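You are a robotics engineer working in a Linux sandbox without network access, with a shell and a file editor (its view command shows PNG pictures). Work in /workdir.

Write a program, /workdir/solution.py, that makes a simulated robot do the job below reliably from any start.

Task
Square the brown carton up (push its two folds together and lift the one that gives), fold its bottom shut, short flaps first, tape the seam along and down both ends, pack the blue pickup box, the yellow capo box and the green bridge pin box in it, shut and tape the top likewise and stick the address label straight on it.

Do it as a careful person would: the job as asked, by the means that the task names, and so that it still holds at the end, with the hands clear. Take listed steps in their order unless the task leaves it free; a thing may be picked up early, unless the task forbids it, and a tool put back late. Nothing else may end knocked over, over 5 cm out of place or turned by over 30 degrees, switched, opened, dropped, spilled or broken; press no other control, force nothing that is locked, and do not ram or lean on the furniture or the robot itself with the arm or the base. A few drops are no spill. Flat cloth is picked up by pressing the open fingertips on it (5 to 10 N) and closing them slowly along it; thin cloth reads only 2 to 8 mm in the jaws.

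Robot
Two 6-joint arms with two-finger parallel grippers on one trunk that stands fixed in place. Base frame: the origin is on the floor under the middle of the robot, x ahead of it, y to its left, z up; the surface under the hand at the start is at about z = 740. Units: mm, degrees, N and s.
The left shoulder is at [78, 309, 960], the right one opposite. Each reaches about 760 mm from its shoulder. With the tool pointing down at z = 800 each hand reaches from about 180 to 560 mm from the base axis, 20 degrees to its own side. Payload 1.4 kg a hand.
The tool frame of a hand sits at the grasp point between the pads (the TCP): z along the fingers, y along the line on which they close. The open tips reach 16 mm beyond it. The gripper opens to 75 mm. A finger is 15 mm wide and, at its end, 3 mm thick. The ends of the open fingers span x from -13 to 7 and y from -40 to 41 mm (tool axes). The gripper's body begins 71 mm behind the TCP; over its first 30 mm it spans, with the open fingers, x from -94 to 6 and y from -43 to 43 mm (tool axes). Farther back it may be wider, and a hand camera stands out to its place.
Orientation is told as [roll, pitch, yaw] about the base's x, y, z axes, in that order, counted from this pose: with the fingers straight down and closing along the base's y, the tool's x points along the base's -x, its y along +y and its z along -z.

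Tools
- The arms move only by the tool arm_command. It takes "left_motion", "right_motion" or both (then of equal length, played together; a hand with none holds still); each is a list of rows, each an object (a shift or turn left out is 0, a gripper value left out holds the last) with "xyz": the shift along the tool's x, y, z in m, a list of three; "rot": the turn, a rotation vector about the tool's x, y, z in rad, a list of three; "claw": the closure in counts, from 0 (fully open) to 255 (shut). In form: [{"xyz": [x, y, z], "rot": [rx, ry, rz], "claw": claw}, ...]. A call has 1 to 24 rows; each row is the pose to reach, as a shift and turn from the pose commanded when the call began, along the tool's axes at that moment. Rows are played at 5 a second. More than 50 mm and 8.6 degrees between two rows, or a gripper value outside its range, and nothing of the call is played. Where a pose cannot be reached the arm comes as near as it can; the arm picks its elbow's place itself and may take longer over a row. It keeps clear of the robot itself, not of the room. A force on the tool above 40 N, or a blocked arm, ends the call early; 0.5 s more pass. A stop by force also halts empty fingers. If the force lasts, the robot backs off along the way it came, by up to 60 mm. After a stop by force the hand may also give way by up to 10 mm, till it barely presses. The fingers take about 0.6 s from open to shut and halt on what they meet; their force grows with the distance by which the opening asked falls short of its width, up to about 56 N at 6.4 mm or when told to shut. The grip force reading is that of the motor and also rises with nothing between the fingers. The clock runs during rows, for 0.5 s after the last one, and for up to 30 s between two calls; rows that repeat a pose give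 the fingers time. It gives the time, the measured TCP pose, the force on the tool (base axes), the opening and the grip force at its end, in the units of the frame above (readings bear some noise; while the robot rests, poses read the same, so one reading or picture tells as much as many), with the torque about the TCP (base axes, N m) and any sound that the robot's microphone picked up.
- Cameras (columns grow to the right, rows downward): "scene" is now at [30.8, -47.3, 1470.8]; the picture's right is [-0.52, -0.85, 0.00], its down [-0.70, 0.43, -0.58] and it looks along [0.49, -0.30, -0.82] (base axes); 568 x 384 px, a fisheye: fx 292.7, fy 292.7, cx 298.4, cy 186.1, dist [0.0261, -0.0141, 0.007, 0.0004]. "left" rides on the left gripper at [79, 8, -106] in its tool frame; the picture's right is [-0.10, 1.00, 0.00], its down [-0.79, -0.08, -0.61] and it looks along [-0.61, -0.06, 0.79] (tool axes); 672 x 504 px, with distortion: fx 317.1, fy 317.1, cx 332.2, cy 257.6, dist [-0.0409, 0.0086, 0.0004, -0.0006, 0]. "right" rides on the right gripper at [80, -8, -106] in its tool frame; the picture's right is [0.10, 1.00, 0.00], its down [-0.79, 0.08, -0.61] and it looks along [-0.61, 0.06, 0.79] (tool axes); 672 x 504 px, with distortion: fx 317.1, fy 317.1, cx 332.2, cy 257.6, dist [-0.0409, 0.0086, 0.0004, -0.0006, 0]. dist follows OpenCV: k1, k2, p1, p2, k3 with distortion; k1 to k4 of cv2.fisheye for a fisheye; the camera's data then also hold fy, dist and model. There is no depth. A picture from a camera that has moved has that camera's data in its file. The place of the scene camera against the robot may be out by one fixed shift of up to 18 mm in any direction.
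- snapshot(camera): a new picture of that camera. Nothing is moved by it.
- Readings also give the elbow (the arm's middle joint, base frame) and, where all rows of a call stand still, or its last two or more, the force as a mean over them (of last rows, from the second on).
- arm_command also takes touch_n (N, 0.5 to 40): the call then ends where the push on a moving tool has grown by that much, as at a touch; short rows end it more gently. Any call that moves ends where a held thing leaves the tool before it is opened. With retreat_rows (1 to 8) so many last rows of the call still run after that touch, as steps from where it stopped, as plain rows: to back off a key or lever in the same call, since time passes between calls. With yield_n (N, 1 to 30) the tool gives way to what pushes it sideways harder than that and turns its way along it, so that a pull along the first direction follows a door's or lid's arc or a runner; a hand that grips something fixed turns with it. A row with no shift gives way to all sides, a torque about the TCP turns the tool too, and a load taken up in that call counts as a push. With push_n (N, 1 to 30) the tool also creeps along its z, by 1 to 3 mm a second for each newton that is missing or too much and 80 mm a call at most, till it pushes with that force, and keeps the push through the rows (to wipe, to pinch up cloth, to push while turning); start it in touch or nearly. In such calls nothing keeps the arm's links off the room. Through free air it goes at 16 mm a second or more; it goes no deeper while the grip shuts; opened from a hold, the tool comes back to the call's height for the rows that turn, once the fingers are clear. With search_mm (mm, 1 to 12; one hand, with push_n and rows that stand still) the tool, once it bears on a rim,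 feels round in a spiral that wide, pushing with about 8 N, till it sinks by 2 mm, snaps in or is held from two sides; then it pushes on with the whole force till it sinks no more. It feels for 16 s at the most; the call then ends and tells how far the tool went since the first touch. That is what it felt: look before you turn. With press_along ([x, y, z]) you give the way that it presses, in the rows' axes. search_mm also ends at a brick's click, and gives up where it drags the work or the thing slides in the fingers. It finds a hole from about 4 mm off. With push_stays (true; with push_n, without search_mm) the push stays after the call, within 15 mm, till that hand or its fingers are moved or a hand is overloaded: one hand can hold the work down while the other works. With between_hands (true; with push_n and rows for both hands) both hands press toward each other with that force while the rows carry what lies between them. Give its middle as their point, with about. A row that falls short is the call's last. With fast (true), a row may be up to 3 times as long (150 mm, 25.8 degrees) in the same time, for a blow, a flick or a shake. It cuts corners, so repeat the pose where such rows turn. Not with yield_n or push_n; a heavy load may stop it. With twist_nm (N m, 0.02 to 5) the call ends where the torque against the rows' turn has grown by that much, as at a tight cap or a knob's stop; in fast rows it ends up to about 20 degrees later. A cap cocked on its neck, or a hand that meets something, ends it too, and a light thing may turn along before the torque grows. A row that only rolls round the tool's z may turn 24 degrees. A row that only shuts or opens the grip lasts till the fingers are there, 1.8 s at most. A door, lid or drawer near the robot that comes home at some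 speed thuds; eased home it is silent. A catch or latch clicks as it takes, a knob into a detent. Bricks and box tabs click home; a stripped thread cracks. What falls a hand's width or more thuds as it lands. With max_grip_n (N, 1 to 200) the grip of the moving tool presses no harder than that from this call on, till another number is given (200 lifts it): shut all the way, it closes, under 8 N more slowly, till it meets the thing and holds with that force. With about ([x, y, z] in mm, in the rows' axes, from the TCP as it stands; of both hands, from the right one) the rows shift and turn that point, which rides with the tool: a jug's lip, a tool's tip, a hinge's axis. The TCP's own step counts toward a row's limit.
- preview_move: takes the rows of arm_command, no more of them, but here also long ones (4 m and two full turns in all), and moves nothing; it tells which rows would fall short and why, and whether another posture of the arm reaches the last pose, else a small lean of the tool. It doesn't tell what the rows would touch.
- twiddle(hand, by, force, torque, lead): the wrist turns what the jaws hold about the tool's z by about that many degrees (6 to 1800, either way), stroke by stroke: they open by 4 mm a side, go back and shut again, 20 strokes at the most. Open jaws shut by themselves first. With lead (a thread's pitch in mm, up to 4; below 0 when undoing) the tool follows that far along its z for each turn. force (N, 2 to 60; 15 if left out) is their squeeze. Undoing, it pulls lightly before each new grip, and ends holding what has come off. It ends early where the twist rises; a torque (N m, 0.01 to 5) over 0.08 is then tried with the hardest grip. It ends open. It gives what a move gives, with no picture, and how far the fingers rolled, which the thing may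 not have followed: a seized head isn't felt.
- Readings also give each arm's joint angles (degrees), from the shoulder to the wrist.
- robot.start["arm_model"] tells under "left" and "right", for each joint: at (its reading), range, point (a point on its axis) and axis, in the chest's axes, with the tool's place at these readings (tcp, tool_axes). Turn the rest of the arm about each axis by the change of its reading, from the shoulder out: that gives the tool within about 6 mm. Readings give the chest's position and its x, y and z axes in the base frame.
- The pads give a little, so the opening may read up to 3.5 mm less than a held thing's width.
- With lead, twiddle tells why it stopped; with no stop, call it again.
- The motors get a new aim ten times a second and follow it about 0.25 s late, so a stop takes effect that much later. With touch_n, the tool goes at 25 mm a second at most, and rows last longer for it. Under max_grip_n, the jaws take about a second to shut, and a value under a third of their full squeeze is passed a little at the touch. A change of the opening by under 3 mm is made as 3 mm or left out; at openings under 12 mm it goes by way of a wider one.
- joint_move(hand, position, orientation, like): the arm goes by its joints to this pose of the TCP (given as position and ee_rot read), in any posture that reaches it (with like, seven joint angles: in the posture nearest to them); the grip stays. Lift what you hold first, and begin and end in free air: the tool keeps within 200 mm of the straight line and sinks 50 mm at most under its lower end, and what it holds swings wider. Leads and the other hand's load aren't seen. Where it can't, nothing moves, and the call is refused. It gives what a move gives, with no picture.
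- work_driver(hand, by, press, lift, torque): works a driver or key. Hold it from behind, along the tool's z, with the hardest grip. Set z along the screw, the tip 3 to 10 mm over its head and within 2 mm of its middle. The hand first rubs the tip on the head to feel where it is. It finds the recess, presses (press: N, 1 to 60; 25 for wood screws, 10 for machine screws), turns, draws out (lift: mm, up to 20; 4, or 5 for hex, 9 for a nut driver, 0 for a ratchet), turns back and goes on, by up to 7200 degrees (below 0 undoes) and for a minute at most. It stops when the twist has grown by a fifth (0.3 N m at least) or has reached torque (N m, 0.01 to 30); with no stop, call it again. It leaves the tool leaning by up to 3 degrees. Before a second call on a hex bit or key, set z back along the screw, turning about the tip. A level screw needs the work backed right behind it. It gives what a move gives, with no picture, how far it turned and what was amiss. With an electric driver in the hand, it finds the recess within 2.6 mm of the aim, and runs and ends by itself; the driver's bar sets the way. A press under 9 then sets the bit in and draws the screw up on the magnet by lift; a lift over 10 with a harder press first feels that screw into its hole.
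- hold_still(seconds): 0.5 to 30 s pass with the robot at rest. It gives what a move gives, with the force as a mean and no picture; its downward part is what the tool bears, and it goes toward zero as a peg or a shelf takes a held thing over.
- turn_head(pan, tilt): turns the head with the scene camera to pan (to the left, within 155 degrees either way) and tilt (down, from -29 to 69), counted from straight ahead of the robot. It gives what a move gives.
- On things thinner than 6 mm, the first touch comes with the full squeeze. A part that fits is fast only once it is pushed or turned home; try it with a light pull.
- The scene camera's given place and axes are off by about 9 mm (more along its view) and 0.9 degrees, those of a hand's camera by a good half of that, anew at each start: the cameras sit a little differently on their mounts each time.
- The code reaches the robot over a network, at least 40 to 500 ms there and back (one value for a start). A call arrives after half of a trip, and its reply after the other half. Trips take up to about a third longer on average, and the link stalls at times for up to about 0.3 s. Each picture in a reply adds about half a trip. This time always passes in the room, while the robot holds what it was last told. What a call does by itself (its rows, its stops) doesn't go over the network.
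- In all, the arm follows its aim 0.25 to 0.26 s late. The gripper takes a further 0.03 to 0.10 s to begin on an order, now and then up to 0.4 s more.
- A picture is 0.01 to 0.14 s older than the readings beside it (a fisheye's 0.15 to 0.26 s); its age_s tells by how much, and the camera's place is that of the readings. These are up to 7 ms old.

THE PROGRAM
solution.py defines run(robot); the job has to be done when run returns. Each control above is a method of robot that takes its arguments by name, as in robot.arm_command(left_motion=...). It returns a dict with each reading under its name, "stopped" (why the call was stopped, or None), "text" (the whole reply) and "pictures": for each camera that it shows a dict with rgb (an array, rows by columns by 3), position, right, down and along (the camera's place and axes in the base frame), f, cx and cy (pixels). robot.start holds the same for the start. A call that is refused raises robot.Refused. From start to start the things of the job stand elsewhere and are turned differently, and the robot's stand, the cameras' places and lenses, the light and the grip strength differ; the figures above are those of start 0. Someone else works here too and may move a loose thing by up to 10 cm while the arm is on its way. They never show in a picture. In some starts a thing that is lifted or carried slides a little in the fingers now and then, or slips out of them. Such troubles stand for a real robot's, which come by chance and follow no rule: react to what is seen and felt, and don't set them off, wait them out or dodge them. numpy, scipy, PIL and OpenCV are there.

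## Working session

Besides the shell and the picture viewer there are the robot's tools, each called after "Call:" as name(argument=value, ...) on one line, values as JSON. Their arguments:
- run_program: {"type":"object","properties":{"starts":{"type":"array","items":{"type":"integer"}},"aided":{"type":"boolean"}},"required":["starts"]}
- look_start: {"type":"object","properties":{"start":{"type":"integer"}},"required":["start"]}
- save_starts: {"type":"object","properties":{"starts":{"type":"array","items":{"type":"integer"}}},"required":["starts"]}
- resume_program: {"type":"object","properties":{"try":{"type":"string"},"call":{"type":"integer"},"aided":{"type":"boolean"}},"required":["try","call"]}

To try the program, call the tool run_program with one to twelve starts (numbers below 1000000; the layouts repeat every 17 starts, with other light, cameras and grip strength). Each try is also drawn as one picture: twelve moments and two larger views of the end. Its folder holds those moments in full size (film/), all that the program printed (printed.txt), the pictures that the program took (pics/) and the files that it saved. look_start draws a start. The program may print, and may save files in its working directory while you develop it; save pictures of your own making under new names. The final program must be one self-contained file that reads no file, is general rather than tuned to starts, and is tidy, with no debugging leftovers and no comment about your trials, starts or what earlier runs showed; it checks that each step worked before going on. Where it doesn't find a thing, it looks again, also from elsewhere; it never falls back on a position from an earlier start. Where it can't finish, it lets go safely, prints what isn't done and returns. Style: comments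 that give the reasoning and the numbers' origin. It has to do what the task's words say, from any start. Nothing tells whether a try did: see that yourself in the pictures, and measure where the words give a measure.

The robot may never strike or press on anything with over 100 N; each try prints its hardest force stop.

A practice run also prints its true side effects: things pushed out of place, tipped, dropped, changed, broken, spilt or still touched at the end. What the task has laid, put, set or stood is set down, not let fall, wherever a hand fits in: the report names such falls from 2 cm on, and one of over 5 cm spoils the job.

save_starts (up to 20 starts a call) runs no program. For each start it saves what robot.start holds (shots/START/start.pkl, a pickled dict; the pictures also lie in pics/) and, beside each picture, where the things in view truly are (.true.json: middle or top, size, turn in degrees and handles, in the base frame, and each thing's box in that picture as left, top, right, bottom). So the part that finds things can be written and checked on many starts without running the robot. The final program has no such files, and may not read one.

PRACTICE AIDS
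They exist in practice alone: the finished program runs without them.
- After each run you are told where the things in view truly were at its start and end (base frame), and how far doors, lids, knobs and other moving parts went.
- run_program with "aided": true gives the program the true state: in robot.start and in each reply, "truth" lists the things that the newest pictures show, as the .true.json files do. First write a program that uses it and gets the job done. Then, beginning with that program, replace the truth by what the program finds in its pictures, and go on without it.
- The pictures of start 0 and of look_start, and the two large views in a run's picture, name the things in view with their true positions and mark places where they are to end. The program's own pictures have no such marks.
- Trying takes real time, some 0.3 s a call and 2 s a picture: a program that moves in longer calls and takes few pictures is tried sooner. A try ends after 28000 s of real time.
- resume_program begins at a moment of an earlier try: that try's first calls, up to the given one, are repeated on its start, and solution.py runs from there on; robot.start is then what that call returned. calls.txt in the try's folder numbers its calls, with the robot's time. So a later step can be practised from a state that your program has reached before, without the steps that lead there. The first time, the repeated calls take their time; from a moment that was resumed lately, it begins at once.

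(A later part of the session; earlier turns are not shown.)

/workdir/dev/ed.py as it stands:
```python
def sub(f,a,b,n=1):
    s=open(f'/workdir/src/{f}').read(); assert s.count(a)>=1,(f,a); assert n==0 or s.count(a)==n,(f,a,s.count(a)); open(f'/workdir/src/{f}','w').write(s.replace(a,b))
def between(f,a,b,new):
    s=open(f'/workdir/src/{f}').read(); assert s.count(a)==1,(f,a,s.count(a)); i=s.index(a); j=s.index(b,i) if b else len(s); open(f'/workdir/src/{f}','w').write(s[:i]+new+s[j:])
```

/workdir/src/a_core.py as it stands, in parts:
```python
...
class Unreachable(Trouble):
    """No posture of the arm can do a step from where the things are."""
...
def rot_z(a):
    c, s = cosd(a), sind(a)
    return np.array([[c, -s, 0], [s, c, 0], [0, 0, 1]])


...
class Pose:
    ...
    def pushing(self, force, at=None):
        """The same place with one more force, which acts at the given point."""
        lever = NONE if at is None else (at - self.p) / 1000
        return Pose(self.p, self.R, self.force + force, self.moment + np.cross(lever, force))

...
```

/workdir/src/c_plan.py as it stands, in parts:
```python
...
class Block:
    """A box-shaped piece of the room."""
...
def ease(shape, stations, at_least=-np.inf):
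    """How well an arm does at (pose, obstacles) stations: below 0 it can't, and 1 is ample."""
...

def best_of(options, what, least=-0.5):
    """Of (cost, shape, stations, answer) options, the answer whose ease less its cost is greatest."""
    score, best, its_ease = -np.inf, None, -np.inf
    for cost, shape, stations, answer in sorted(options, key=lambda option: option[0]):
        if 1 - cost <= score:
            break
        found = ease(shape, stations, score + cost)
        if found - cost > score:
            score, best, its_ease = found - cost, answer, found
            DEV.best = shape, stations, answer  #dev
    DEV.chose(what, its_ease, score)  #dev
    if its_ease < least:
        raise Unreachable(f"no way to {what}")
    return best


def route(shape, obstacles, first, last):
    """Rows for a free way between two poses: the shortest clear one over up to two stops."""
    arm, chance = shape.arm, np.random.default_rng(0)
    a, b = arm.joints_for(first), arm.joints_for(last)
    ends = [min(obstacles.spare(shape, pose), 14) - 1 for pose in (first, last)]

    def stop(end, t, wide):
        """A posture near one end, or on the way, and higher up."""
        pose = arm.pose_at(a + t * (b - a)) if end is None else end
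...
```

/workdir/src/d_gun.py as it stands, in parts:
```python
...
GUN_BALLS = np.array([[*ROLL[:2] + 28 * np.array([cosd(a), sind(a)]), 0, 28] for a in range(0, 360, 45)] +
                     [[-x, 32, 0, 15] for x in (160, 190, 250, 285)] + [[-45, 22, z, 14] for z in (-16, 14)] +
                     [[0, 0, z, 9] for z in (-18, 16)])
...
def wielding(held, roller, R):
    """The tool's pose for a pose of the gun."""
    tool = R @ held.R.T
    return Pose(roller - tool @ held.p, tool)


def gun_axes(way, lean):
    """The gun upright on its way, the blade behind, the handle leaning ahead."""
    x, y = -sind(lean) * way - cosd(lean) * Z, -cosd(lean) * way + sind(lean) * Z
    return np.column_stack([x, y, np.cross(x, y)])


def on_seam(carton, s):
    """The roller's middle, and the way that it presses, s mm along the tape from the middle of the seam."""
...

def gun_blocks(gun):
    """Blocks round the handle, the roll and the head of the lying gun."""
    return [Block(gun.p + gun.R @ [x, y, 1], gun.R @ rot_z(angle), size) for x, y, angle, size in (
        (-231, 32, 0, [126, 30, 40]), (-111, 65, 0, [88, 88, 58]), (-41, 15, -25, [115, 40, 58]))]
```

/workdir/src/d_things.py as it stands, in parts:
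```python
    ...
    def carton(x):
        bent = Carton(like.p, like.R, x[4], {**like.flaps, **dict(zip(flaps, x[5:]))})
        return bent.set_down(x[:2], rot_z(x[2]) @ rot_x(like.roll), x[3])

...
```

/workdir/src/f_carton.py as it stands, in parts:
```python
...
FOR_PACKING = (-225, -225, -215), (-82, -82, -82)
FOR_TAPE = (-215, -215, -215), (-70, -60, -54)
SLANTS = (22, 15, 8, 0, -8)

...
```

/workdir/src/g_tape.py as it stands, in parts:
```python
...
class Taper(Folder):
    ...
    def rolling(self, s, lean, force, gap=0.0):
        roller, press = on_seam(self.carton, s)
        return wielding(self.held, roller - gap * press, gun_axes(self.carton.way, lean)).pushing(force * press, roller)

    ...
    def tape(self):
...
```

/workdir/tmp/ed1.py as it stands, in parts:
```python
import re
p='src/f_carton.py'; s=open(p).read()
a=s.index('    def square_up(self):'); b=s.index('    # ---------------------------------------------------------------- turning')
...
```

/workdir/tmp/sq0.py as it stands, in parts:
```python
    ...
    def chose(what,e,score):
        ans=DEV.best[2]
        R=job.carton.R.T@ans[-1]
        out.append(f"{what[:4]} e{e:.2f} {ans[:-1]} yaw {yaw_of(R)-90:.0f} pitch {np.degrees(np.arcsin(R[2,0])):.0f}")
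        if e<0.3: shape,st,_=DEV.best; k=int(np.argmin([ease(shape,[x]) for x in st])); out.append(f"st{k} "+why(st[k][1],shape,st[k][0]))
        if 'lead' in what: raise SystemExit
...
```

```bash
cd /workdir; cat dev/devlib.py
```

```text
import os, time, warnings, base64, traceback
warnings.simplefilter('ignore')
np.set_printoptions(precision=1, suppress=True, linewidth=200)
def I(v): return '[' + ' '.join(f'{x:.0f}' for x in np.round(v) + 0) + ']'
def brief(m, flaps=True):
    return f"{I(m.middle)} y{yaw_of(m.R):.0f} r{m.roll} sq{m.square:.0f} " + ' '.join(f"{k[0][0].upper()}{'BT'[k[1] > 0]}{v:.0f}" for k, v in m.flaps.items() if abs(v) > 2.5 and flaps)
class Dev:
    """development hooks: logging, state saving for resume"""
    def __init__(s):
        s.f = open('log.txt', 'w', buffering=1) if os.path.exists('.link') else None
        s.tr = open('trace.txt', 'w', buffering=1) if s.f else None
        s.n = 0; s.truth = {}; s.states = {}; s.t0 = time.time(); s.gauge = None; s.job = None; s.seen = None; s.stop_at = None; s.aided = False; s.want = False
    def note(s, *a): print(*a, file=s.f)
    def hook(s, robot):
        dev = s
        class Proxy:
            start = robot.start; Refused = robot.Refused
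            def __getattr__(p, name):
                def g(**kw):
                    dev.n += 1; r = getattr(robot, name)(**kw); dev.eat(r); return r
                return g
        s.eat(robot.start); return Proxy()
    def eat(s, r):
        for t in r.get('truth') or []: s.truth[t['name']] = dict(t, n=s.n); s.aided = True
    def moved(s, b, paths):
        r = b.reply
        if s.f: print(s.n, *[f"{a.name[0]} tip {I(a.goal.p + TIP * a.goal.R[:, 2])} err {I(a.pose.p + TIP * a.pose.R[:, 2] - a.goal.p - TIP * a.goal.R[:, 2])} {a.pose.apart(a.goal)[1]:.0f}d want {I(a.goal.force)} F {I(a.force_at(a.pose.p + TIP * a.pose.R[:, 2]))} w{a.width:.0f} lag{a.told.apart(a.chain(a.q)[2])[0]:.0f} |" for a in paths], file=s.tr)
        if r['stopped']: s.note(s.n, 'STOP', r['stopped'][:110])
        extra = [l for l in r['text'].split('\n') if any(w in l for w in ('thud', 'short', 'clear of', 'snap', 'leant'))]
        if extra: s.note(s.n, 'TEXT', extra)
    def pack(s, job):
        b = job.body; robot, reply = b.robot, b.reply; b.robot = None; b.reply = {k: v for k, v in reply.items() if k not in ('pictures', 'truth')}
        try: return dumps(dict(job=job, gauge=s.gauge, seen=s.seen))
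        finally: b.robot, b.reply = robot, reply
    def step(s, job, name):
        s.note(f'== {s.n} {name} #{job.tries[name]} ({time.time() - s.t0:.0f} s)')
        job.tries[name] -= 1; s.states[s.n] = (name, s.pack(job)); job.tries[name] += 1
        if s.f: pickle.dump(s.states, open('states.pkl', 'wb'))
        if s.stop_at and s.stop_at(job, name): raise SystemExit
    def looked(s, b, cam, r):
        c = r['pictures'][cam]; k = 1 if cam == 'scene' else -1
        cv2.imwrite(f'v{s.n:04d}{cam[0]}.jpg', c['rgb'][::k, ::k, ::-1], [1, 90])
        d = dict(c); d['rgb'] = cv2.imencode('.png', c['rgb'])[1]
        pickle.dump(dict(n=s.n, cam=cam, pic=d, truth=r.get('truth'), state=s.pack(s.job)), open(f'q{s.n:04d}.pkl', 'wb'))
    def chose(s, what, e, score):
        if e == -np.inf: return s.note('choose', what, 'NONE')
        shape, st, ans = s.best; txt = ''
        if e < 0.3:
            k = int(np.argmin([ease(shape, [x]) for x in st])); txt = f'station {k}/{len(st)} ' + why(st[k][1], shape, st[k][0])
        s.note('choose', what, round(e, 2), [x for x in ans if np.isscalar(x)] if isinstance(ans, tuple) else ans, txt)
    def surveyed(s, job, error):
        s.note('survey dz', error[2].round(1), 'front', job.front, 'border', job.border, 'leaflet', I(job.leaflet.p), 'gun', job.gun and I(job.gun.p), 'label', job.label and I(job.label.p), list(job.boxes))
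        if not s.aided: return
        pairs = [(b.p, s.truth[k]['centre']) for k, b in job.boxes.items() if k in s.truth] + [(job.carton.wall('front').p, s.truth['brown carton']['centre'])]
        if job.gun and 'red tape gun' in s.truth: pairs.append((job.gun.p + job.gun.R @ [-141.5, 50.3, 1], s.truth['red tape gun']['centre']))
        a, t = np.array(pairs, float).transpose(1, 0, 2); a0, t0 = a.mean(0), t.mean(0); a, t = a - a0, t - t0
        R = rot_z(atan2d((t[:, 0] * a[:, 1] - t[:, 1] * a[:, 0]).sum(), (t[:, :2] * a[:, :2]).sum())); s.gauge = (R, (a0 - R @ t0) * [1, 1, 0])
        s.note('gauge', (a0 - t0).round(1), round(yaw_of(R), 2), 'res', abs(a - t @ R.T).max(0).round(1))
    def at(s, p): return s.gauge[0] @ np.array(p, float) + s.gauge[1]
    def true_carton(s, like):
        """the carton as the truth has it, in the calibration's frame"""
        fresh = {k[13:]: t for k, t in s.truth.items() if k.startswith('brown carton') and t['n'] >= s.n - 2}
        if len(fresh) < 3: return None
        old = s.seen or like
        a = next((t['now'] if k != 'back wall' else 180 - t['now'] for k, t in fresh.items() if k.endswith('wall')), old.square)
        flaps = {**old.flaps, **{(k.split()[0], 1 if 'top' in k else -1): t['now'] for k, t in fresh.items() if k.endswith('flap')}}
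        def res(x, R):
            m = Carton(x[:3], turn(x[3:]) @ R, a, flaps)
            r = [(m.wall(k.split()[0] if k else 'front') if not k.endswith('flap') else m.flap(k.split()[0], 1 if 'top' in k else -1)).p - s.at(t['centre']) for k, t in fresh.items() if k != 'inside']
            return np.r_[np.ravel(r), x[3:] * 1e-3]
        f, R = min(((least_squares(res, np.r_[c.p, 0, 0, 0], args=(c.R,)), c.R) for c in (like, old)), key=lambda r: r[0].cost)
        m = s.seen = Carton(f.x[:3], turn(f.x[3:]) @ R, a, flaps); m.fresh = [k for k in fresh if k.endswith('flap')]; return m
    def watched(s, job, what, arm=None):
        if arm: return s.note('     ', s.n, what, *[f'{a.name[0]} err {I(a.pose.p - a.goal.p)} F {I(a.force_at(a.pose.p + TIP * a.pose.R[:, 2]))}' for a in job.body.arms if a is arm or a.goal.force.any()])
        c = job.carton; txt = ''
        if s.gauge:
            def off(name, p):
                t = s.truth.get(name); return I(p - s.at(t['centre'])) if t and t['n'] >= s.n - 2 else None
            if what in ('watch', 'close'):
                m = s.true_carton(c)
                if m:
                    bad = [f"{k[0][0].upper()}{'BT'[k[1] > 0]}{v:.0f}" for k, v in m.flaps.items() if abs(v - c.flaps[k]) > 5 and f"{k[0]} {'top' if k[1] > 0 else 'bottom'} flap" in m.fresh]
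                    txt = f'| err {I(c.middle - m.middle)} {I(turn_of(c.R @ m.R.T))} sq{c.square - m.square:.0f} ' + ('TRUE ' + ' '.join(bad) if bad else '')
            elif what == 'gun': txt = f"gun err {off('red tape gun', job.gun.p + job.gun.R @ [-141.5, 50.3, 1])}"
            elif what == 'label': txt = f"label err {off('address label', job.label.p)}"
            elif what in job.boxes or what in job.packed:
                t = s.truth.get(what); txt = f'err {off(what, {**job.boxes, **job.contents()}[what].p)}'
                if what in job.packed and t: txt += f" in carton {I((s.at(t['centre']) - c.middle) @ c.R)} yaw {t['yaw'] - yaw_of(c.R):.0f} tilt {t['tilt']} age {s.n - t['n']}"
        s.note('  ', s.n, what, brief(c) if what in ('watch', 'close') else '', txt)
    def peek(s, job, what):
        if not (s.f and s.aided and s.peeking): return
        job.body.look('scene'); w = [t['now'] if 'back' not in k else 180 - t['now'] for k, t in s.truth.items() if k.startswith('brown carton') and k.endswith('wall') and 'now' in t and t['n'] == s.n]
        s.note('      peek', s.n, what, w[:1], *[I(a.force_at(a.pose.p + TIP * a.pose.R[:, 2])) for a in job.body.arms])
    peeking = False
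    def opening(s, job, push, most): pass
    def rolled(s, job, step):
        R = job.right; e = (R.pose.p + R.pose.R @ job.held.p - R.goal.p - R.goal.R @ job.held.p); w = job.carton.way
        s.note('     ', s.n, 'roll', I(step), 'err', I([e @ w, e @ np.cross(w, Z), e[2]]), 'w', R.width, 'L', I(job.left.pose.p - job.left.goal.p), len(job.body.heard))
    def in_hand(s, job, what):
        job.glance(job.right) if what != 'label' else job.glance(job.left, job.right)
        t = s.truth.get('red tape gun'); R = job.right.pose
        if what == 'label' or not s.gauge or not t or t['n'] < s.n - 1: return s.note('  ', s.n, 'in hand', what, s.truth.get('address label') if what == 'label' else '')
        G = Pose(R.p + R.R @ job.held.p, R.R @ job.held.R)
        s.note('  ', s.n, 'in hand', what, 'centre', I((s.at(t['centre']) - G.p) @ G.R - [-141.5, 50.3, 1]), 'handle', I((s.at(t['handles'][0]) - G.p) @ G.R - [-235, 32, 1]), 'tilt', t['tilt'], round(np.degrees(np.arccos(G.R[2, 2]))), 'w', job.right.width)
def dumps(o):
    import io
    class P(pickle.Pickler):
        def reducer_override(p, x):
            if type(x).__name__ in ('Job', 'Body', 'Arm', 'Pose', 'Block', 'Carton'): return dict, (), None, None, iter([('__class', type(x).__name__), *x.__dict__.items()])
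            return NotImplemented
    f = io.BytesIO(); P(f).dump(o); return f.getvalue()
def loads(b):
    done = {}
    def conv(x):
        if id(x) in done: return done[id(x)]
        if isinstance(x, dict) and '__class' in x:
            o = done[id(x)] = object.__new__(globals()[x['__class']]); o.__dict__.update({k: conv(v) for k, v in x.items() if k != '__class'}); return o
        if type(x) is dict: return {k: conv(v) for k, v in x.items()}
        if type(x) in (list, tuple): return type(x)(map(conv, x))
        return x
    raw = pickle.loads(b); return conv(raw)
def why(obs,shape,pose):
    points, radii, room = shape.spheres(pose)
    gap = obs.gaps(points)-radii-shape.want
    b,k=np.unravel_index(gap.argmin(),gap.shape)
    o=f'room {shape.arm.room(pose):.0f} q{I(shape.arm.joints_for(pose))} gap {gap.min():.0f} to {b} {I(obs.p[b])} by {I(shape.balls[k]) if k<len(shape.balls) else k-len(shape.balls)}'
    told=shape.spheres(pose,True)[0]; deck=(obs.gaps(told,slice(1,2))[0]-np.where(radii==LENS,28,13)-radii).min()
    if deck<5: o+=f' deck {deck:.0f}'
    if obs.other:
        for t in (False,True):
            p,_,room=shape.spheres(pose,t); m,r,its=obs.other[t]; d=cdist(p,m)-r-radii[:,None]-np.maximum(room[:,None],its)
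            o+=f' other{int(t)} {d.min():.0f}'
    return o
def overlay(scale=2, most=3, pad=25):
    """crops of the last fit: green = matched, red = not; big = rim"""
    outlines, own, ok, sd = DEV.fitted; ims = []; k = 0; order = np.argsort([-len(o.block) for o in outlines])[:most]
    for i, o in enumerate(outlines):
        good = ok[k:k + len(o.block)]; k += len(o.block)
        if i not in order: continue
        lo = np.maximum(o.pixels.min(0) - pad, 0).astype(int); hi = (o.pixels.max(0) + pad).astype(int)
        im = o.view.rgb[lo[1]:hi[1], lo[0]:hi[0]]; s = min(440 / im.shape[1], 330 / im.shape[0]); im = cv2.resize(im, None, fx=s, fy=s, interpolation=cv2.INTER_CUBIC)
        for p, g, r in zip((o.pixels - lo + .5) * s - .5, good, o.rim): cv2.circle(im, tuple((p * 16).astype(int)), 24 if r else 10, (0, 255, 0) if g else (255, 0, 0), -1, cv2.LINE_AA, 4)
        if o.view.arm: im = im[::-1, ::-1]
        t = np.zeros((330, 440, 3), np.uint8); t[:im.shape[0], :im.shape[1]] = im[:330, :440]; ims.append(t)
    return np.hstack(ims + [np.zeros((330, 440, 3), np.uint8)] * (most - len(ims)))[..., ::-1]
RESUME = None
DEV = Dev()
def dev_job(robot):
    robot = DEV.hook(robot)
    if RESUME:
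        d = loads(base64.b64decode(RESUME[1])); job = DEV.job = d['job']; DEV.n, DEV.gauge, DEV.seen = RESUME[0], d['gauge'], d['seen']
        job.body.robot = robot; job.body.take(robot.start)
    else:
        job = DEV.job = Job(robot); job.survey()
    return job
def dev_run(robot, stop_at=None):
    DEV.stop_at = stop_at
    try:
        job = dev_job(robot); left = job.work(); DEV.note('END', left, DEV.n, round(time.time() - DEV.t0), 'clock', job.body.reply['clock']); print('END', left)
        t = DEV.truth.get('address label')
        if t and DEV.gauge: DEV.note('label', I((DEV.at(t['centre']) - job.carton.middle) @ job.carton.R), 'yaw', t['yaw'] - yaw_of(job.carton.R), t['tilt'], t['size'])
    except SystemExit: DEV.note('END stop')
    except Exception: DEV.note('END crash', traceback.format_exc()); print('crash')
```

```bash
cd /workdir; cp -r src bak/src_097; cat > tmp/e1.py <<'EOF'
exec(open('dev/ed.py').read())
between('c_plan.py','def best_of(','def route(','''def easiest(options):
    """Of (cost, shape, stations, answer) options, the one whose ease less its cost is greatest: its ease and answer."""
    score, best = -np.inf, (-np.inf, None)
    for cost, shape, stations, answer in sorted(options, key=lambda option: option[0]):
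        if 1 - cost <= score:
            break
        found = ease(shape, stations, score + cost)
        if found - cost > score:
            score, best = found - cost, (found, answer)
            DEV.best = shape, stations, answer  #dev
    return best


def best_of(options, what, least=-0.5):
    found, answer = easiest(options)
    DEV.chose(what, found, 0)  #dev
    if found < least:
        raise Unreachable(f"no way to {what}")
    return answer


''')
sub('f_carton.py','FOR_TAPE = (-215, -215, -215), (-70, -60, -54)\n','FOR_TAPE = (-320, -230, -180), (-77, -60, -55)\n')
between('d_gun.py','def gun_blocks(',None,'''def rolling(carton, held, s, lean, force, gap=0.0):
    """The right hand's pose with the roller s mm along the tape."""
    roller, press = on_seam(carton, s)
    return wielding(held, roller - gap * press, gun_axes(carton.way, lean)).pushing(force * press, roller)


def gun_balls(held):
    return np.column_stack([held.p + GUN_BALLS[:, :3] @ held.R.T, GUN_BALLS[:, 3]])


def gun_blocks(gun):
    """Blocks round the handle, the roll and the head of the lying gun."""
    return [Block(gun.p + gun.R @ [x, y, 1], gun.R @ rot_z(angle), size) for x, y, angle, size in (
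        (-231, 32, 0, [126, 30, 40]), (-111, 65, 0, [88, 88, 58]), (-41, 15, -25, [115, 40, 58]))]
''')
EOF
python3 tmp/e1.py; cat src/d_things.py
```

```text
# ------------------------------------------------------------ finding the things
# Each finder returns what it found, or None. near is where the thing was last; without it, or if the
# thing is no longer there, the whole of the area is searched.

BOXES = {"blue pickup box": (100, 52, 36), "yellow capo box": (95, 48, 28), "green bridge pin box": (70, 42, 26)}
LABEL, LABEL_HEIGHT = (76, 114, 0.2), 75.0
AREA = ((170, -750), (760, 350))    # what the arms reach of the table
SURE = 0.6      # a fit is believed if this share of its rim is seen; true ones have 0.8 or more, false ones 0.4


def yaw_of(R):
    return atan2d(R[1, 0], R[0, 0])


def find_box(views, name, others, near=None, floor=TABLE):
    """A box standing on any of its faces, with x along its length and z up."""
    paint, size = name.split()[0], BOXES[name]

    def place(sides, starts, rise=2.0):
        def model(x):
            return [Block([x[0], x[1], floor + sides[2] / 2 + x[3]], rot_z(x[2]), sides)]
        x, share = best_fit(model, ([*start, 0] for start in starts), [7, 7, 14, rise], views, [paint], others, 7)
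        DEV.note('box', name, sides, x, round(share, 2))  #dev
        return share, model(x)[0] if share else None

    best = place(2 * near.half, [[*near.p[:2], yaw_of(near.R)]]) if near else (0, None)
    for i, j, k in ((0, 1, 2), (0, 2, 1), (1, 2, 0)):
        if best[0] < 0.75:
            sides = (size[i], size[j], size[k])
            plan = [Block([0, 0, floor + sides[2] / 2], np.eye(3), sides)]
            starts = candidates(views, paint, plan, *AREA, np.arange(0, 180, 12), others, 3)
            best = max(best, place(sides, starts), key=lambda found: found[0])
    return best[1] if best[0] > SURE else None


def loose_flaps(carton, taped):
    """The flaps that are neither taped down nor under the carton."""
    return [key for key in carton.flaps if key[1] not in taped and carton.flap(*key).p[2] > TABLE + 45]


def fit_carton(views, like, taped, others, wide):
    """The carton near the one given, up to about wide mm and half as many degrees off; and its share."""
    flaps = loose_flaps(like, taped)

    def carton(x):
        bent = Carton(like.p, like.R, x[4], {**like.flaps, **dict(zip(flaps, x[5:]))})
        return bent.set_down(x[:2], rot_z(x[2]) @ rot_x(like.roll), x[3])

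    shear = 0.2 if like.square < 8 else 1.0 if taped else 0.6 * wide
    x, share = fit(lambda x: carton(x).blocks(), [*like.middle[:2], yaw_of(like.R), 0, like.square, *map(like.flaps.get, flaps)],
                   [wide, wide, wide / 2.5, 1.5, shear] + [4] * len(flaps), views, ["card"], others, 12)
    return carton(x), share


def flap_angle(views, carton, key, others):
    """The angle of a flap at which the carton's edges show best; where little shows, it stays as expected."""
    def merit(angle):
        blocks, total = carton.bent({key: angle}).blocks(), -min(abs(angle - carton.flaps[key]) / 4, 10)
        for outline in (Outline(view, blocks, others, 12) for view in views):
            if len(outline.block):
                seen = outline.edges(["card"], 2, 1)[1][:, 0]
                # An edge within the carton may fail to show, where both its sides are lit alike. Its rim can't.
                total += np.where(outline.rim, np.interp(seen, (0.05, 0.3), (-2.5, 1)), np.interp(seen, (0.08, 0.3), (-1, 1))).sum()
        return total
    return max(np.arange(-12.0, 101, 4), key=merit)


def find_carton(views, likes, taped, others, anywhere=False):
    """The carton, in one of the states that are expected, else shifted or rolled over."""
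    def refined(like, wide):
        carton, share = fit_carton(views, like, taped, others, wide)
        if share > 0.3:
            for key in loose_flaps(carton, taped):
                if key[1] == carton.upper_end and carton.roll in (UPRIGHT, BOTTOM_UP):
                    carton = carton.bent({key: flap_angle(views, carton, key, others)})
            carton, share = fit_carton(views, carton, taped, others, 5)
        DEV.note('carton', round(share, 2), carton.middle, carton.roll)  #dev
        return carton, share

    def elsewhere(like):
        skin = (np.vstack([block.skin() for block in like.blocks()]) - like.middle * [1, 1, 0]) @ rot_z(yaw_of(like.R))
        low, high = np.percentile(skin, (5, 92), axis=0)
        plan = [Block((low + high) / 2, np.eye(3), high - low)]
        return [like.placed(*place) for place in candidates(views, "card", plan, (200, -450), (680, 150), np.arange(-135, -30, 9), others, 2)]

    def guesses():
        """Cartons to start from, how far off each may be, and by how much its share must be better to count."""
        if not anywhere:
            yield from ((like, 10, 0) for like in likes)
        yield from ((guess, 10, 0) for like in likes for guess in elsewhere(like))
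        yield from ((like, 25, 0) for like in likes)
        last = likes[-1]
        if last.roll == LYING and not taped:
            yield from ((guess, 10, 0.05) for square in (2, 30, 55, 80) for guess in elsewhere(last.folded(square)))
        if last.square > 50:
            yield from ((guess, 10, 0.15) for roll in (90, 180, 270) for guess in elsewhere(last.placed(0, 0, -90, last.roll + roll)))

    best, merit = None, 0.0
    for guess, wide, doubt in guesses():
        if merit > 0.8 - doubt:
            break
        carton, share = refined(guess, wide)
        if share > SURE and share - doubt > merit:
            best, merit = carton, share - doubt
    return best


def gun_marks(gun):
    """What the fits know of the gun: the top of its roll, hub, knob and roller, and the handle."""
    def at(x, y, z):
        return gun.p + gun.R @ [x, y, z]
    return [Disc(at(*ROLL[:2], 24), gun.R, 53), Disc(at(*ROLL[:2], 24.5), gun.R, 37), Disc(at(*ROLL[:2], 28.5), gun.R, 13.8),
            Disc(at(1, 0, 24.5), gun.R, ROLLER), Block(at(-228, 33, 0), gun.R, [130, 21, 29])]


GUN_PAINTS = ["card", "red", "red", "dark", "red"]


def find_gun(views, others, near=None):
    """The gun lying on its plate."""
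    def lying(x):
        return Pose(np.array([x[0], x[1], TABLE + 28 + x[3]]) - rot_z(x[2]) @ ROLL, rot_z(x[2]))

    def starts():
        if near:
            yield [*(near.p + near.R @ ROLL)[:2], yaw_of(near.R), 0]
        red = [Block([0, 0, TABLE + 45], np.eye(3), [62, 62, 1]), Block([-126, -27, 0], np.eye(3), [130, 24, 1])]
        for start in candidates(views, "red", red, *AREA, np.arange(-180, 180, 8), others, 3):
            yield [*start, 0]

    x, share = best_fit(lambda x: gun_marks(lying(x)), starts(), [7, 7, 4, 2], views, GUN_PAINTS, others, 7, 0.7)
    DEV.note('gun', x, round(share, 2))  #dev
    return lying(x) if share > SURE else None


def find_label(views, others, near=None):
    """The label on its feeder, with y pointing away from its free end."""
    def model(x):
        return [Block([x[0], x[1], TABLE + LABEL_HEIGHT + x[3]], rot_z(x[2]), LABEL)]

    def starts():
        if near:
            yield [*near.p[:2], yaw_of(near.R), 0]
        for start in candidates(views, "white", model([0, 0, 0, 0]), (420, -150), AREA[1], np.arange(-150, -29, 8), others, 3):
            yield [*start, 0]

    x, share = best_fit(model, starts(), [6, 6, 5, 2], views, ["white"], others, 7)
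    DEV.note('label', x, round(share, 2))  #dev
    return model(x)[0] if share > SURE + 0.1 else None


def feeder_under(label):
    return Block(label.at(y=27, z=-LABEL_HEIGHT / 2), label.R, [120, 118, LABEL_HEIGHT])


def round_label(label):
    """A block round the label's free end, which sticks to whatever brushes it."""
    return Block(label.at(y=-40, z=-15), label.R, [LABEL[0] + 24, 60, 50])


def find_leaflet(spots, views):
    """The leaflet behind the carton. Its plane, leaning back by 27 degrees, holds most of the raised spots."""
    spots = spots[(spots[:, 2] > TABLE + 20) & (spots[:, 0] > 400) & (spots[:, 1] < 250) & (spots[:, 1] > -650)]
    best = (0, None, None)
    for yaw in np.arange(-120, -60, 1.0):
        depth = spots @ rot_z(yaw) @ rot_x(-27)[:, 1]
        on = abs(depth - depth[:, None]) < 4
        best = max(best, (on.sum(1).max(), yaw, spots[on[on.sum(1).argmax()]]), key=lambda found: found[0])
    _, yaw, on = best
    across, depth = np.median(on @ rot_z(yaw) @ rot_x(-27), 0)[:2]

    def model(x):
        R = rot_z(yaw) @ rot_x(-27)
        middle = R @ [across + x[0], depth + x[1], (TABLE + 133 - depth * R[2, 1]) / R[2, 2]]
        return [Block(middle, rot_z(x[2]) @ R, [420, 2, 297])]

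    x, share = best_fit(model, ([shift, 0, 0] for shift in (40, 80, 0, 120)), [20, 3, 2], views, ["white"], step=25, ample=0.6)
    DEV.note('leaflet', x, round(share, 2))  #dev
    return model(x)[0]


def find_station(views, others):
    """x of the table's front edge and y of the station's left border, from the blue mat beyond that border."""
    blue, cells = from_above(views, "blue mat", TABLE, (130, -50), (620, 500), others)
    along = np.median(blue[cells[:, 0, 0] > 400], 0)
    j = 5 + np.argmax([np.minimum(along[j:j + 5], 0.6).mean() - along[:j].max() - along[j - 5:j].mean() for j in range(5, len(along) - 5)])
    strip = blue[:, j + 1:j + 5].mean(1)
    i = np.argmax(np.convolve(strip, np.ones(6) / 6, "valid") > 0.4)
    return cells[i, 0, 0] - 12, cells[0, j, 1] - 10
```

```bash
cd /workdir; cat src/c_sight.py; cat dev/off.py | head -80
```

```text
# ------------------------------------------------------- fitting models to pictures

class Disc(Block):
    """A round face; what it hides is taken to be a square within it."""
    ROUND = 1.5     # its radius over half of that square's side

    def __init__(self, centre, R, radius):
        super().__init__(centre, R, [2 * radius / self.ROUND] * 2 + [0.2])


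def contour(block, eye, step):
    """Points of a block's outline as seen from the eye (in its half sizes), and the line's direction there."""
    if isinstance(block, Disc):
        angles = np.linspace(0, 360, int(10 * block.half[0] / step) + 4)[1:]
        return (block.ROUND * np.column_stack([cosd(angles), sind(angles), 0 * angles]),
                np.column_stack([-sind(angles), cosd(angles), 0 * angles]))
    eye, points, ways = (eye - block.p) @ block.R, [np.zeros((0, 3))], [np.zeros((0, 3))]
    for i, j, k in ((0, 1, 2), (1, 2, 0), (2, 0, 1)):
        n = int(2 * block.half[i] / step)
        for a, b in itertools.product((-1, 1), repeat=2) if n else ():
            if (a * eye[j] > block.half[j]) != (b * eye[k] > block.half[k]):     # just one of its faces shows
                line = np.zeros((n, 3))
                line[:, i], line[:, j], line[:, k] = (2 * np.arange(n) + 1) / n - 1, a, b
                points.append(line)
                ways.append(np.eye(3)[[i] * n])
    return np.vstack(points), np.vstack(ways)


class Outline:
    """The points on the edges of some blocks that a view shows; rim marks those against the background."""

    def __init__(self, view, blocks, others, step, only=None):
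        chosen = range(len(blocks)) if only is None else [only]
        found = [contour(blocks[k], view.p, step) for k in chosen]
        self.view, self.block = view, np.repeat(chosen, [len(local) for local, _ in found])
        self.local, way = (np.vstack(part) for part in zip(*found))
        points = self.points(blocks)
        keep = view.sees(points, [*blocks, *others])
        self.block, self.local, way, points = self.block[keep], self.local[keep], way[keep], points[keep]
        p, R, _ = (part[self.block] for part in stacked(blocks))
        out = np.cross(np.einsum("nij,nj->ni", R, way), points - view.p)
        out *= (np.sign((out * (points - p)).sum(1)) / np.linalg.norm(out, axis=1))[:, None]
        self.rim = np.isinf(reach_into(view.p, points + 2.5 * out, blocks))
        self.pixels = view.pixels(points)
        along = view.pixels(points + np.einsum("nij,nj->ni", R, way)) - self.pixels
        normal = along[:, ::-1] * [1, -1] / np.linalg.norm(along, axis=1, keepdims=True)
        self.normal = normal * np.sign((normal * (view.pixels(points + out) - self.pixels)).sum(1, keepdims=True))

    def points(self, blocks):
        p, R, half = (part[self.block] for part in stacked(blocks))
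        return p + np.einsum("nij,nj->ni", R, half * self.local)

    def shifts(self, blocks):
        """By how many pixels the edges move outward if the blocks are placed so."""
        return ((self.view.pixels(self.points(blocks)) - self.pixels) * self.normal).sum(1)

    def edges(self, paints, reach, most=5):
        """The likeliest edges across each point: how far out they are (pixels), and their merit (0 to 1)."""
        across = np.arange(-reach - 4, reach + 5)
        line = self.pixels[:, None] + across[:, None] * self.normal[:, None]
        colour = sum(sample(self.view.rgb.astype(np.float32), line + k * self.normal[:, None, ::-1] * [1, -1])
                     for k in (-1.5, 0, 1.5)) / 3
        slope = np.linalg.norm(colour[:, 2:] - colour[:, :-2], axis=2) / 2
        slope, before, after = slope[:, 3:-3], slope[:, 2:-4], slope[:, 4:-2]
        level = colour.mean(2)
        contrast = (slope / (10 + (level[:, 2:-6] + level[:, 6:-2]) / 2)) ** 2
        paint = np.choose(self.block[:, None] % len(paints), [sample(self.view.paint(name), line) for name in paints])
        inside, outside = np.maximum(paint[:, :-8], paint[:, 2:-6]), np.minimum(paint[:, 6:-2], paint[:, 8:])
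        fits = np.where(self.rim[:, None], 0.2 * inside + 0.8 * np.maximum(inside - outside, 0), 0.5 * inside) + 0.05
        # Grain and the flutes' stripes make slopes of 2 % a pixel; a true edge has 5 % or more.
        merit = (slope >= before) * (slope > after) * fits * contrast / (contrast + 0.05 ** 2)
        merit *= sample(self.view.clear, line[:, 4:-4]) == 255
        where = across[4:-4] + (after - before) / (2 * np.maximum(2 * slope - before - after, 1e-6))
        best = np.argsort(-merit, axis=1)[:, :most]
        return np.take_along_axis(np.clip(where, -reach, reach), best, 1), np.take_along_axis(merit, best, 1)


STRAY = 0.04    # the merit of "no edge here": weaker edges count for little


def fit(model, x, spread, views, paints, others=(), step=9.0):
    """The parameters at which a model's blocks agree best with the edges in the views.

    spread is how far they may be from x. Also returns the share of its rim that is then seen, from 0 to 1.
    """
    x, spread, n = np.array(x, float), np.array(spread, float), len(x)
    first, chance = x, np.random.default_rng(0)
    for share, starts in ((1, 24), (0.25, 6), (0.05, 1)):
        blocks = model(x)
        outlines = [o for o in (Outline(view, blocks, others, step) for view in views) if len(o.block) > 3]
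        if not outlines:
            return x, 0.0
        trials = [model(x + 0.01 * change) for change in np.diag(spread)]
        rates, found = [], []
        for k, outline in enumerate(outlines):
            # Each picture may be out by a shift of its own: a hand's camera by 0.15 degrees and 0.7 mm.
            far = np.linalg.norm(outline.points(blocks) - outline.view.p, axis=1, keepdims=True)
            rate = np.zeros((len(outline.block), n + 2 * len(outlines)))
            rate[:, :n] = np.column_stack([outline.shifts(trial) for trial in trials]) / 0.01
            rate[:, n + 2 * k:n + 2 * k + 2] = outline.normal * (np.hypot(0.8, 220 / far) if outline.view.arm else 0.5)
            rates.append(rate)
            wide = np.percentile(np.linalg.norm(rate[:, :n], axis=1), 80)
            found.append(outline.edges(paints, int(min(4 + 2 * share * wide, 60))))
        rate, (where, merit) = np.vstack(rates), (np.vstack(part) for part in zip(*found))
        prior = np.r_[(first - x) / spread, np.zeros(2 * len(outlines))]
        moves = np.zeros((starts, len(prior)))
        moves[1:, :n] = chance.normal(0, 0.9 * share, (starts - 1, n))
        loose = share * np.linalg.norm(rate[:, :n], axis=1)
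        for part in (0.5, 0.35, 0.25, 0.17, 0.12, 0.08, 0.05, 0.03, 0.01, 0, 0):   # expectation maximisation, ever stricter
            blur = (part * loose) ** 2 + 0.8 ** 2
            miss = where - (moves @ rate.T)[..., None]
            belief = merit * np.exp(-miss ** 2 / (2 * blur[:, None]))
            total = STRAY + belief.sum(2)
            weight = 0.2 / (blur * total)       # neighbouring points err alike, so five count as one
            normal = (rate.T * (weight * belief.sum(2))[:, None]) @ rate + np.eye(len(prior))
            moves = np.linalg.solve(normal, ((weight * (belief * where).sum(2)) @ rate + prior)[..., None])[..., 0]
        best = np.argmax(0.2 * np.log(total).sum(1) - ((moves - prior) ** 2).sum(1) / 2)
        x = x + spread * moves[best, :n]
    rim = np.concatenate([outline.rim for outline in outlines])
    DEV.fitted = outlines, moves[best, n:].reshape(-1, 2), total[best] > 0.2, np.sqrt(np.diag(np.linalg.inv(normal[best])))[:n] * spread  #dev
    return x, (total[best][rim] > 0.2).sum() / (rim.sum() + 4)


def from_above(views, paint, height, low, high, others=(), step=5.0):
    """A map of a colour on a level plane, as the mean of the views; and the places of its cells."""
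    cells = np.stack(np.meshgrid(*map(np.arange, low, high, (step, step)), [height], indexing="ij"), -1)[:, :, 0]
    seen = [view.sees(cells, others) for view in views]
    found = sum(sees * sample(view.paint(paint), view.pixels(cells)) for view, sees in zip(views, seen))
    return (found / np.maximum(sum(seen), 1)).astype(np.float32), cells


def candidates(views, paint, blocks, low, high, yaws, others=(), most=4, step=5.0):
    """Places (x, y, yaw) at which a colour fills the ground plan of some blocks, and ends round it."""
    reach = int(max(np.linalg.norm(block.p[:2]) + np.linalg.norm(block.half[:2]) for block in blocks) / step) + 6
    # Seen at a slant, a thing smears over any one plane; only its plan is covered both high up and low down.
    (upper, cells), (lower, _) = (from_above(views, paint, blocks[0].p[2] + up * blocks[0].half[2], np.subtract(low, step * reach),
                                             np.add(high, step * reach), others, step) for up in (0.8, -0.8))
    plan = np.minimum(upper, lower)
    grid, scores = np.stack(np.mgrid[-reach:reach + 1, -reach:reach + 1, :1], -1)[:, :, 0] * step, []
    for yaw in yaws:
        inside = np.any([(abs((grid @ rot_z(yaw) - block.p * [1, 1, 0]) @ block.R) <= block.half).all(2) for block in blocks], 0)
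        ring = cv2.dilate(inside.astype(np.uint8), np.ones((9, 9), np.uint8)) - inside
        scores.append(cv2.matchTemplate(plan, (inside / inside.sum() - ring / ring.sum()).astype(np.float32), cv2.TM_CCORR))
    scores, places = np.array(scores), []
    for _ in range(most):
        k, i, j = np.unravel_index(scores.argmax(), scores.shape)
        if scores[k, i, j] > 0.12:
            places.append([*cells[i + reach, j + reach, :2], yaws[k]])
        scores[max(k - 1, 0):k + 2, max(i - 4, 0):i + 5, max(j - 4, 0):j + 5] = -1
    return places


def best_fit(model, starts, spread, views, paints, others=(), step=9.0, ample=0.8):
    """The best of the fits from several starts, which are tried until one is ample."""
    best = (None, 0.0)
    for start in starts:
        found = fit(model, start, spread, views, paints, others, step)
        if 0.25 < found[1] <= ample:        # partly on the thing; from there, the rest may be in reach
            found = max(found, fit(model, found[0], spread, views, paints, others, step), key=lambda found: found[1])
        best = max(best, found, key=lambda found: found[1])
        if best[1] > ample:
            break
    return best
# offline helper: from off import *  (library + loaders of saved pictures)
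import glob,sys
exec(''.join(open(f).read() for f in sorted(glob.glob('/workdir/src/*.py')))+open('/workdir/dev/devlib.py').read())
class Fake:
    def __init__(s,reply): s.start=dict(reply,text='')
def recs(run): return [pickle.load(open(f,'rb')) for f in sorted(glob.glob(f'/workdir/runs/{run}/p[0-9]*.pkl'))]
def view_of(d,b=None,cal=False):
    b=b or Body(Fake(d['reply'])); b.take(dict(d['reply'],text=''))
    if cal:
        for a,c in zip(b.arms,d['cal'][0]): a.offset,a.shift,a.camera=c
        b.head=d['cal'][1]
    p=dict(d['pic']); p['rgb']=cv2.imdecode(p['rgb'],1); return View(p,b,d['cam'])
def shot(run,*ns):
    """job (as it was at the first of these snapshots) and views; sets the truth"""
    views=[]; job=None; DEV.truth={}
    for n in ns:
        d=pickle.load(open(glob.glob(f'/workdir/runs/{run}/q{n:04d}.pkl')[0],'rb')); st=loads(d['state']); job=job or st['job']; DEV.gauge=st['gauge']; DEV.seen=st['seen']; DEV.n=n
        DEV.eat(d); p=dict(d['pic']); p['rgb']=cv2.imdecode(p['rgb'],1); views.append(View(p,st['job'].body,d['cam']))
    return job,views
class Dry:
    """a robot that goes exactly where it is told"""
    class Refused(Exception): pass
    def __init__(s,reply):
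        s.start=s.r=dict(reply,stopped=None,text='',pictures={}); s.rows=0
        s.pose={h:Pose(reply[h+'_position'],rpy(*reply[h+'_ee_rot'])) for h in('left','right')}
    def arm_command(s,**k):
        s.r=dict(s.r)
        for h in s.pose:
            if h+'_motion' in k:
                m=k[h+'_motion'][-1]; n=len(k[h+'_motion'])
                if 'claw' in m: s.r[h+'_grip_width']=75*(1-m['claw']/255)
        s.rows+=n; return s.r
def survey(n): return f'030_start{n}' if n in (0,1,2,3,4,5,10,11) else f'064_start{n}'
def layout(n): return pickle.load(open(f'/workdir/runs/{survey(n)}/truth.pkl','rb'))
_cal={}
def surveyed(n):
    """body and calibrated survey views of layout n"""
    if not _cal: [_cal.update(pickle.load(open(f'/workdir/tmp/cal{k}.pkl','rb'))) for k in (0,1)]
    rs=recs(survey(n)); b=Body(Fake(rs[0]['reply'])); views=[view_of(dict(d,cal=_cal[n]['cal']),b,True) for d in rs]
    for v,(p,R) in zip(views,_cal[n]['poses']): v.p,v.R=p,R
    return b,views,_cal[n]['spots']
def make_dry(job):
    """turns a job into one with an ideal robot and ideal sight"""
    job.body.robot=Dry(job.body.reply); job.body.adrift=False
    def moved(b,paths):
        for a in b.arms: a.q=a.joints_for(a.goal)
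    def watch(thoroughly=False):
        job.travel({a:lookout(a) for a in job.body.arms},exact=False); job.expected=None; return []
    def seize(arm,what,least,most,**o): job.body.grip({arm:(least+most)/2})
    def approach(poses,widths,recheck=None): job.travel(poses(),widths,exact=False)
    def look_inside(name,near):
        job.travel({job.right:job.over_carton()},{job.right:0},exact=False); c=job.carton; job.boxes.pop(name,None); job.packed[name]=Block((near.p-c.middle)@c.R,c.R.T@near.R,2*near.half)
    job.packed=dict(job.packed); job.look_inside=look_inside
    DEV.moved=moved; job.watch=watch; job.seize=seize; job.approach=approach; job.glance=lambda *a:[]; job.body.look=lambda c:None; job.body.settle=lambda *a,**k:None
    DEV.in_hand=DEV.watched=DEV.rolled=lambda *a:None; DEV.pack=lambda j:None
    globals().update(tape_shown=lambda *a:[1],shows_inside=lambda *a:True)
    return job
```

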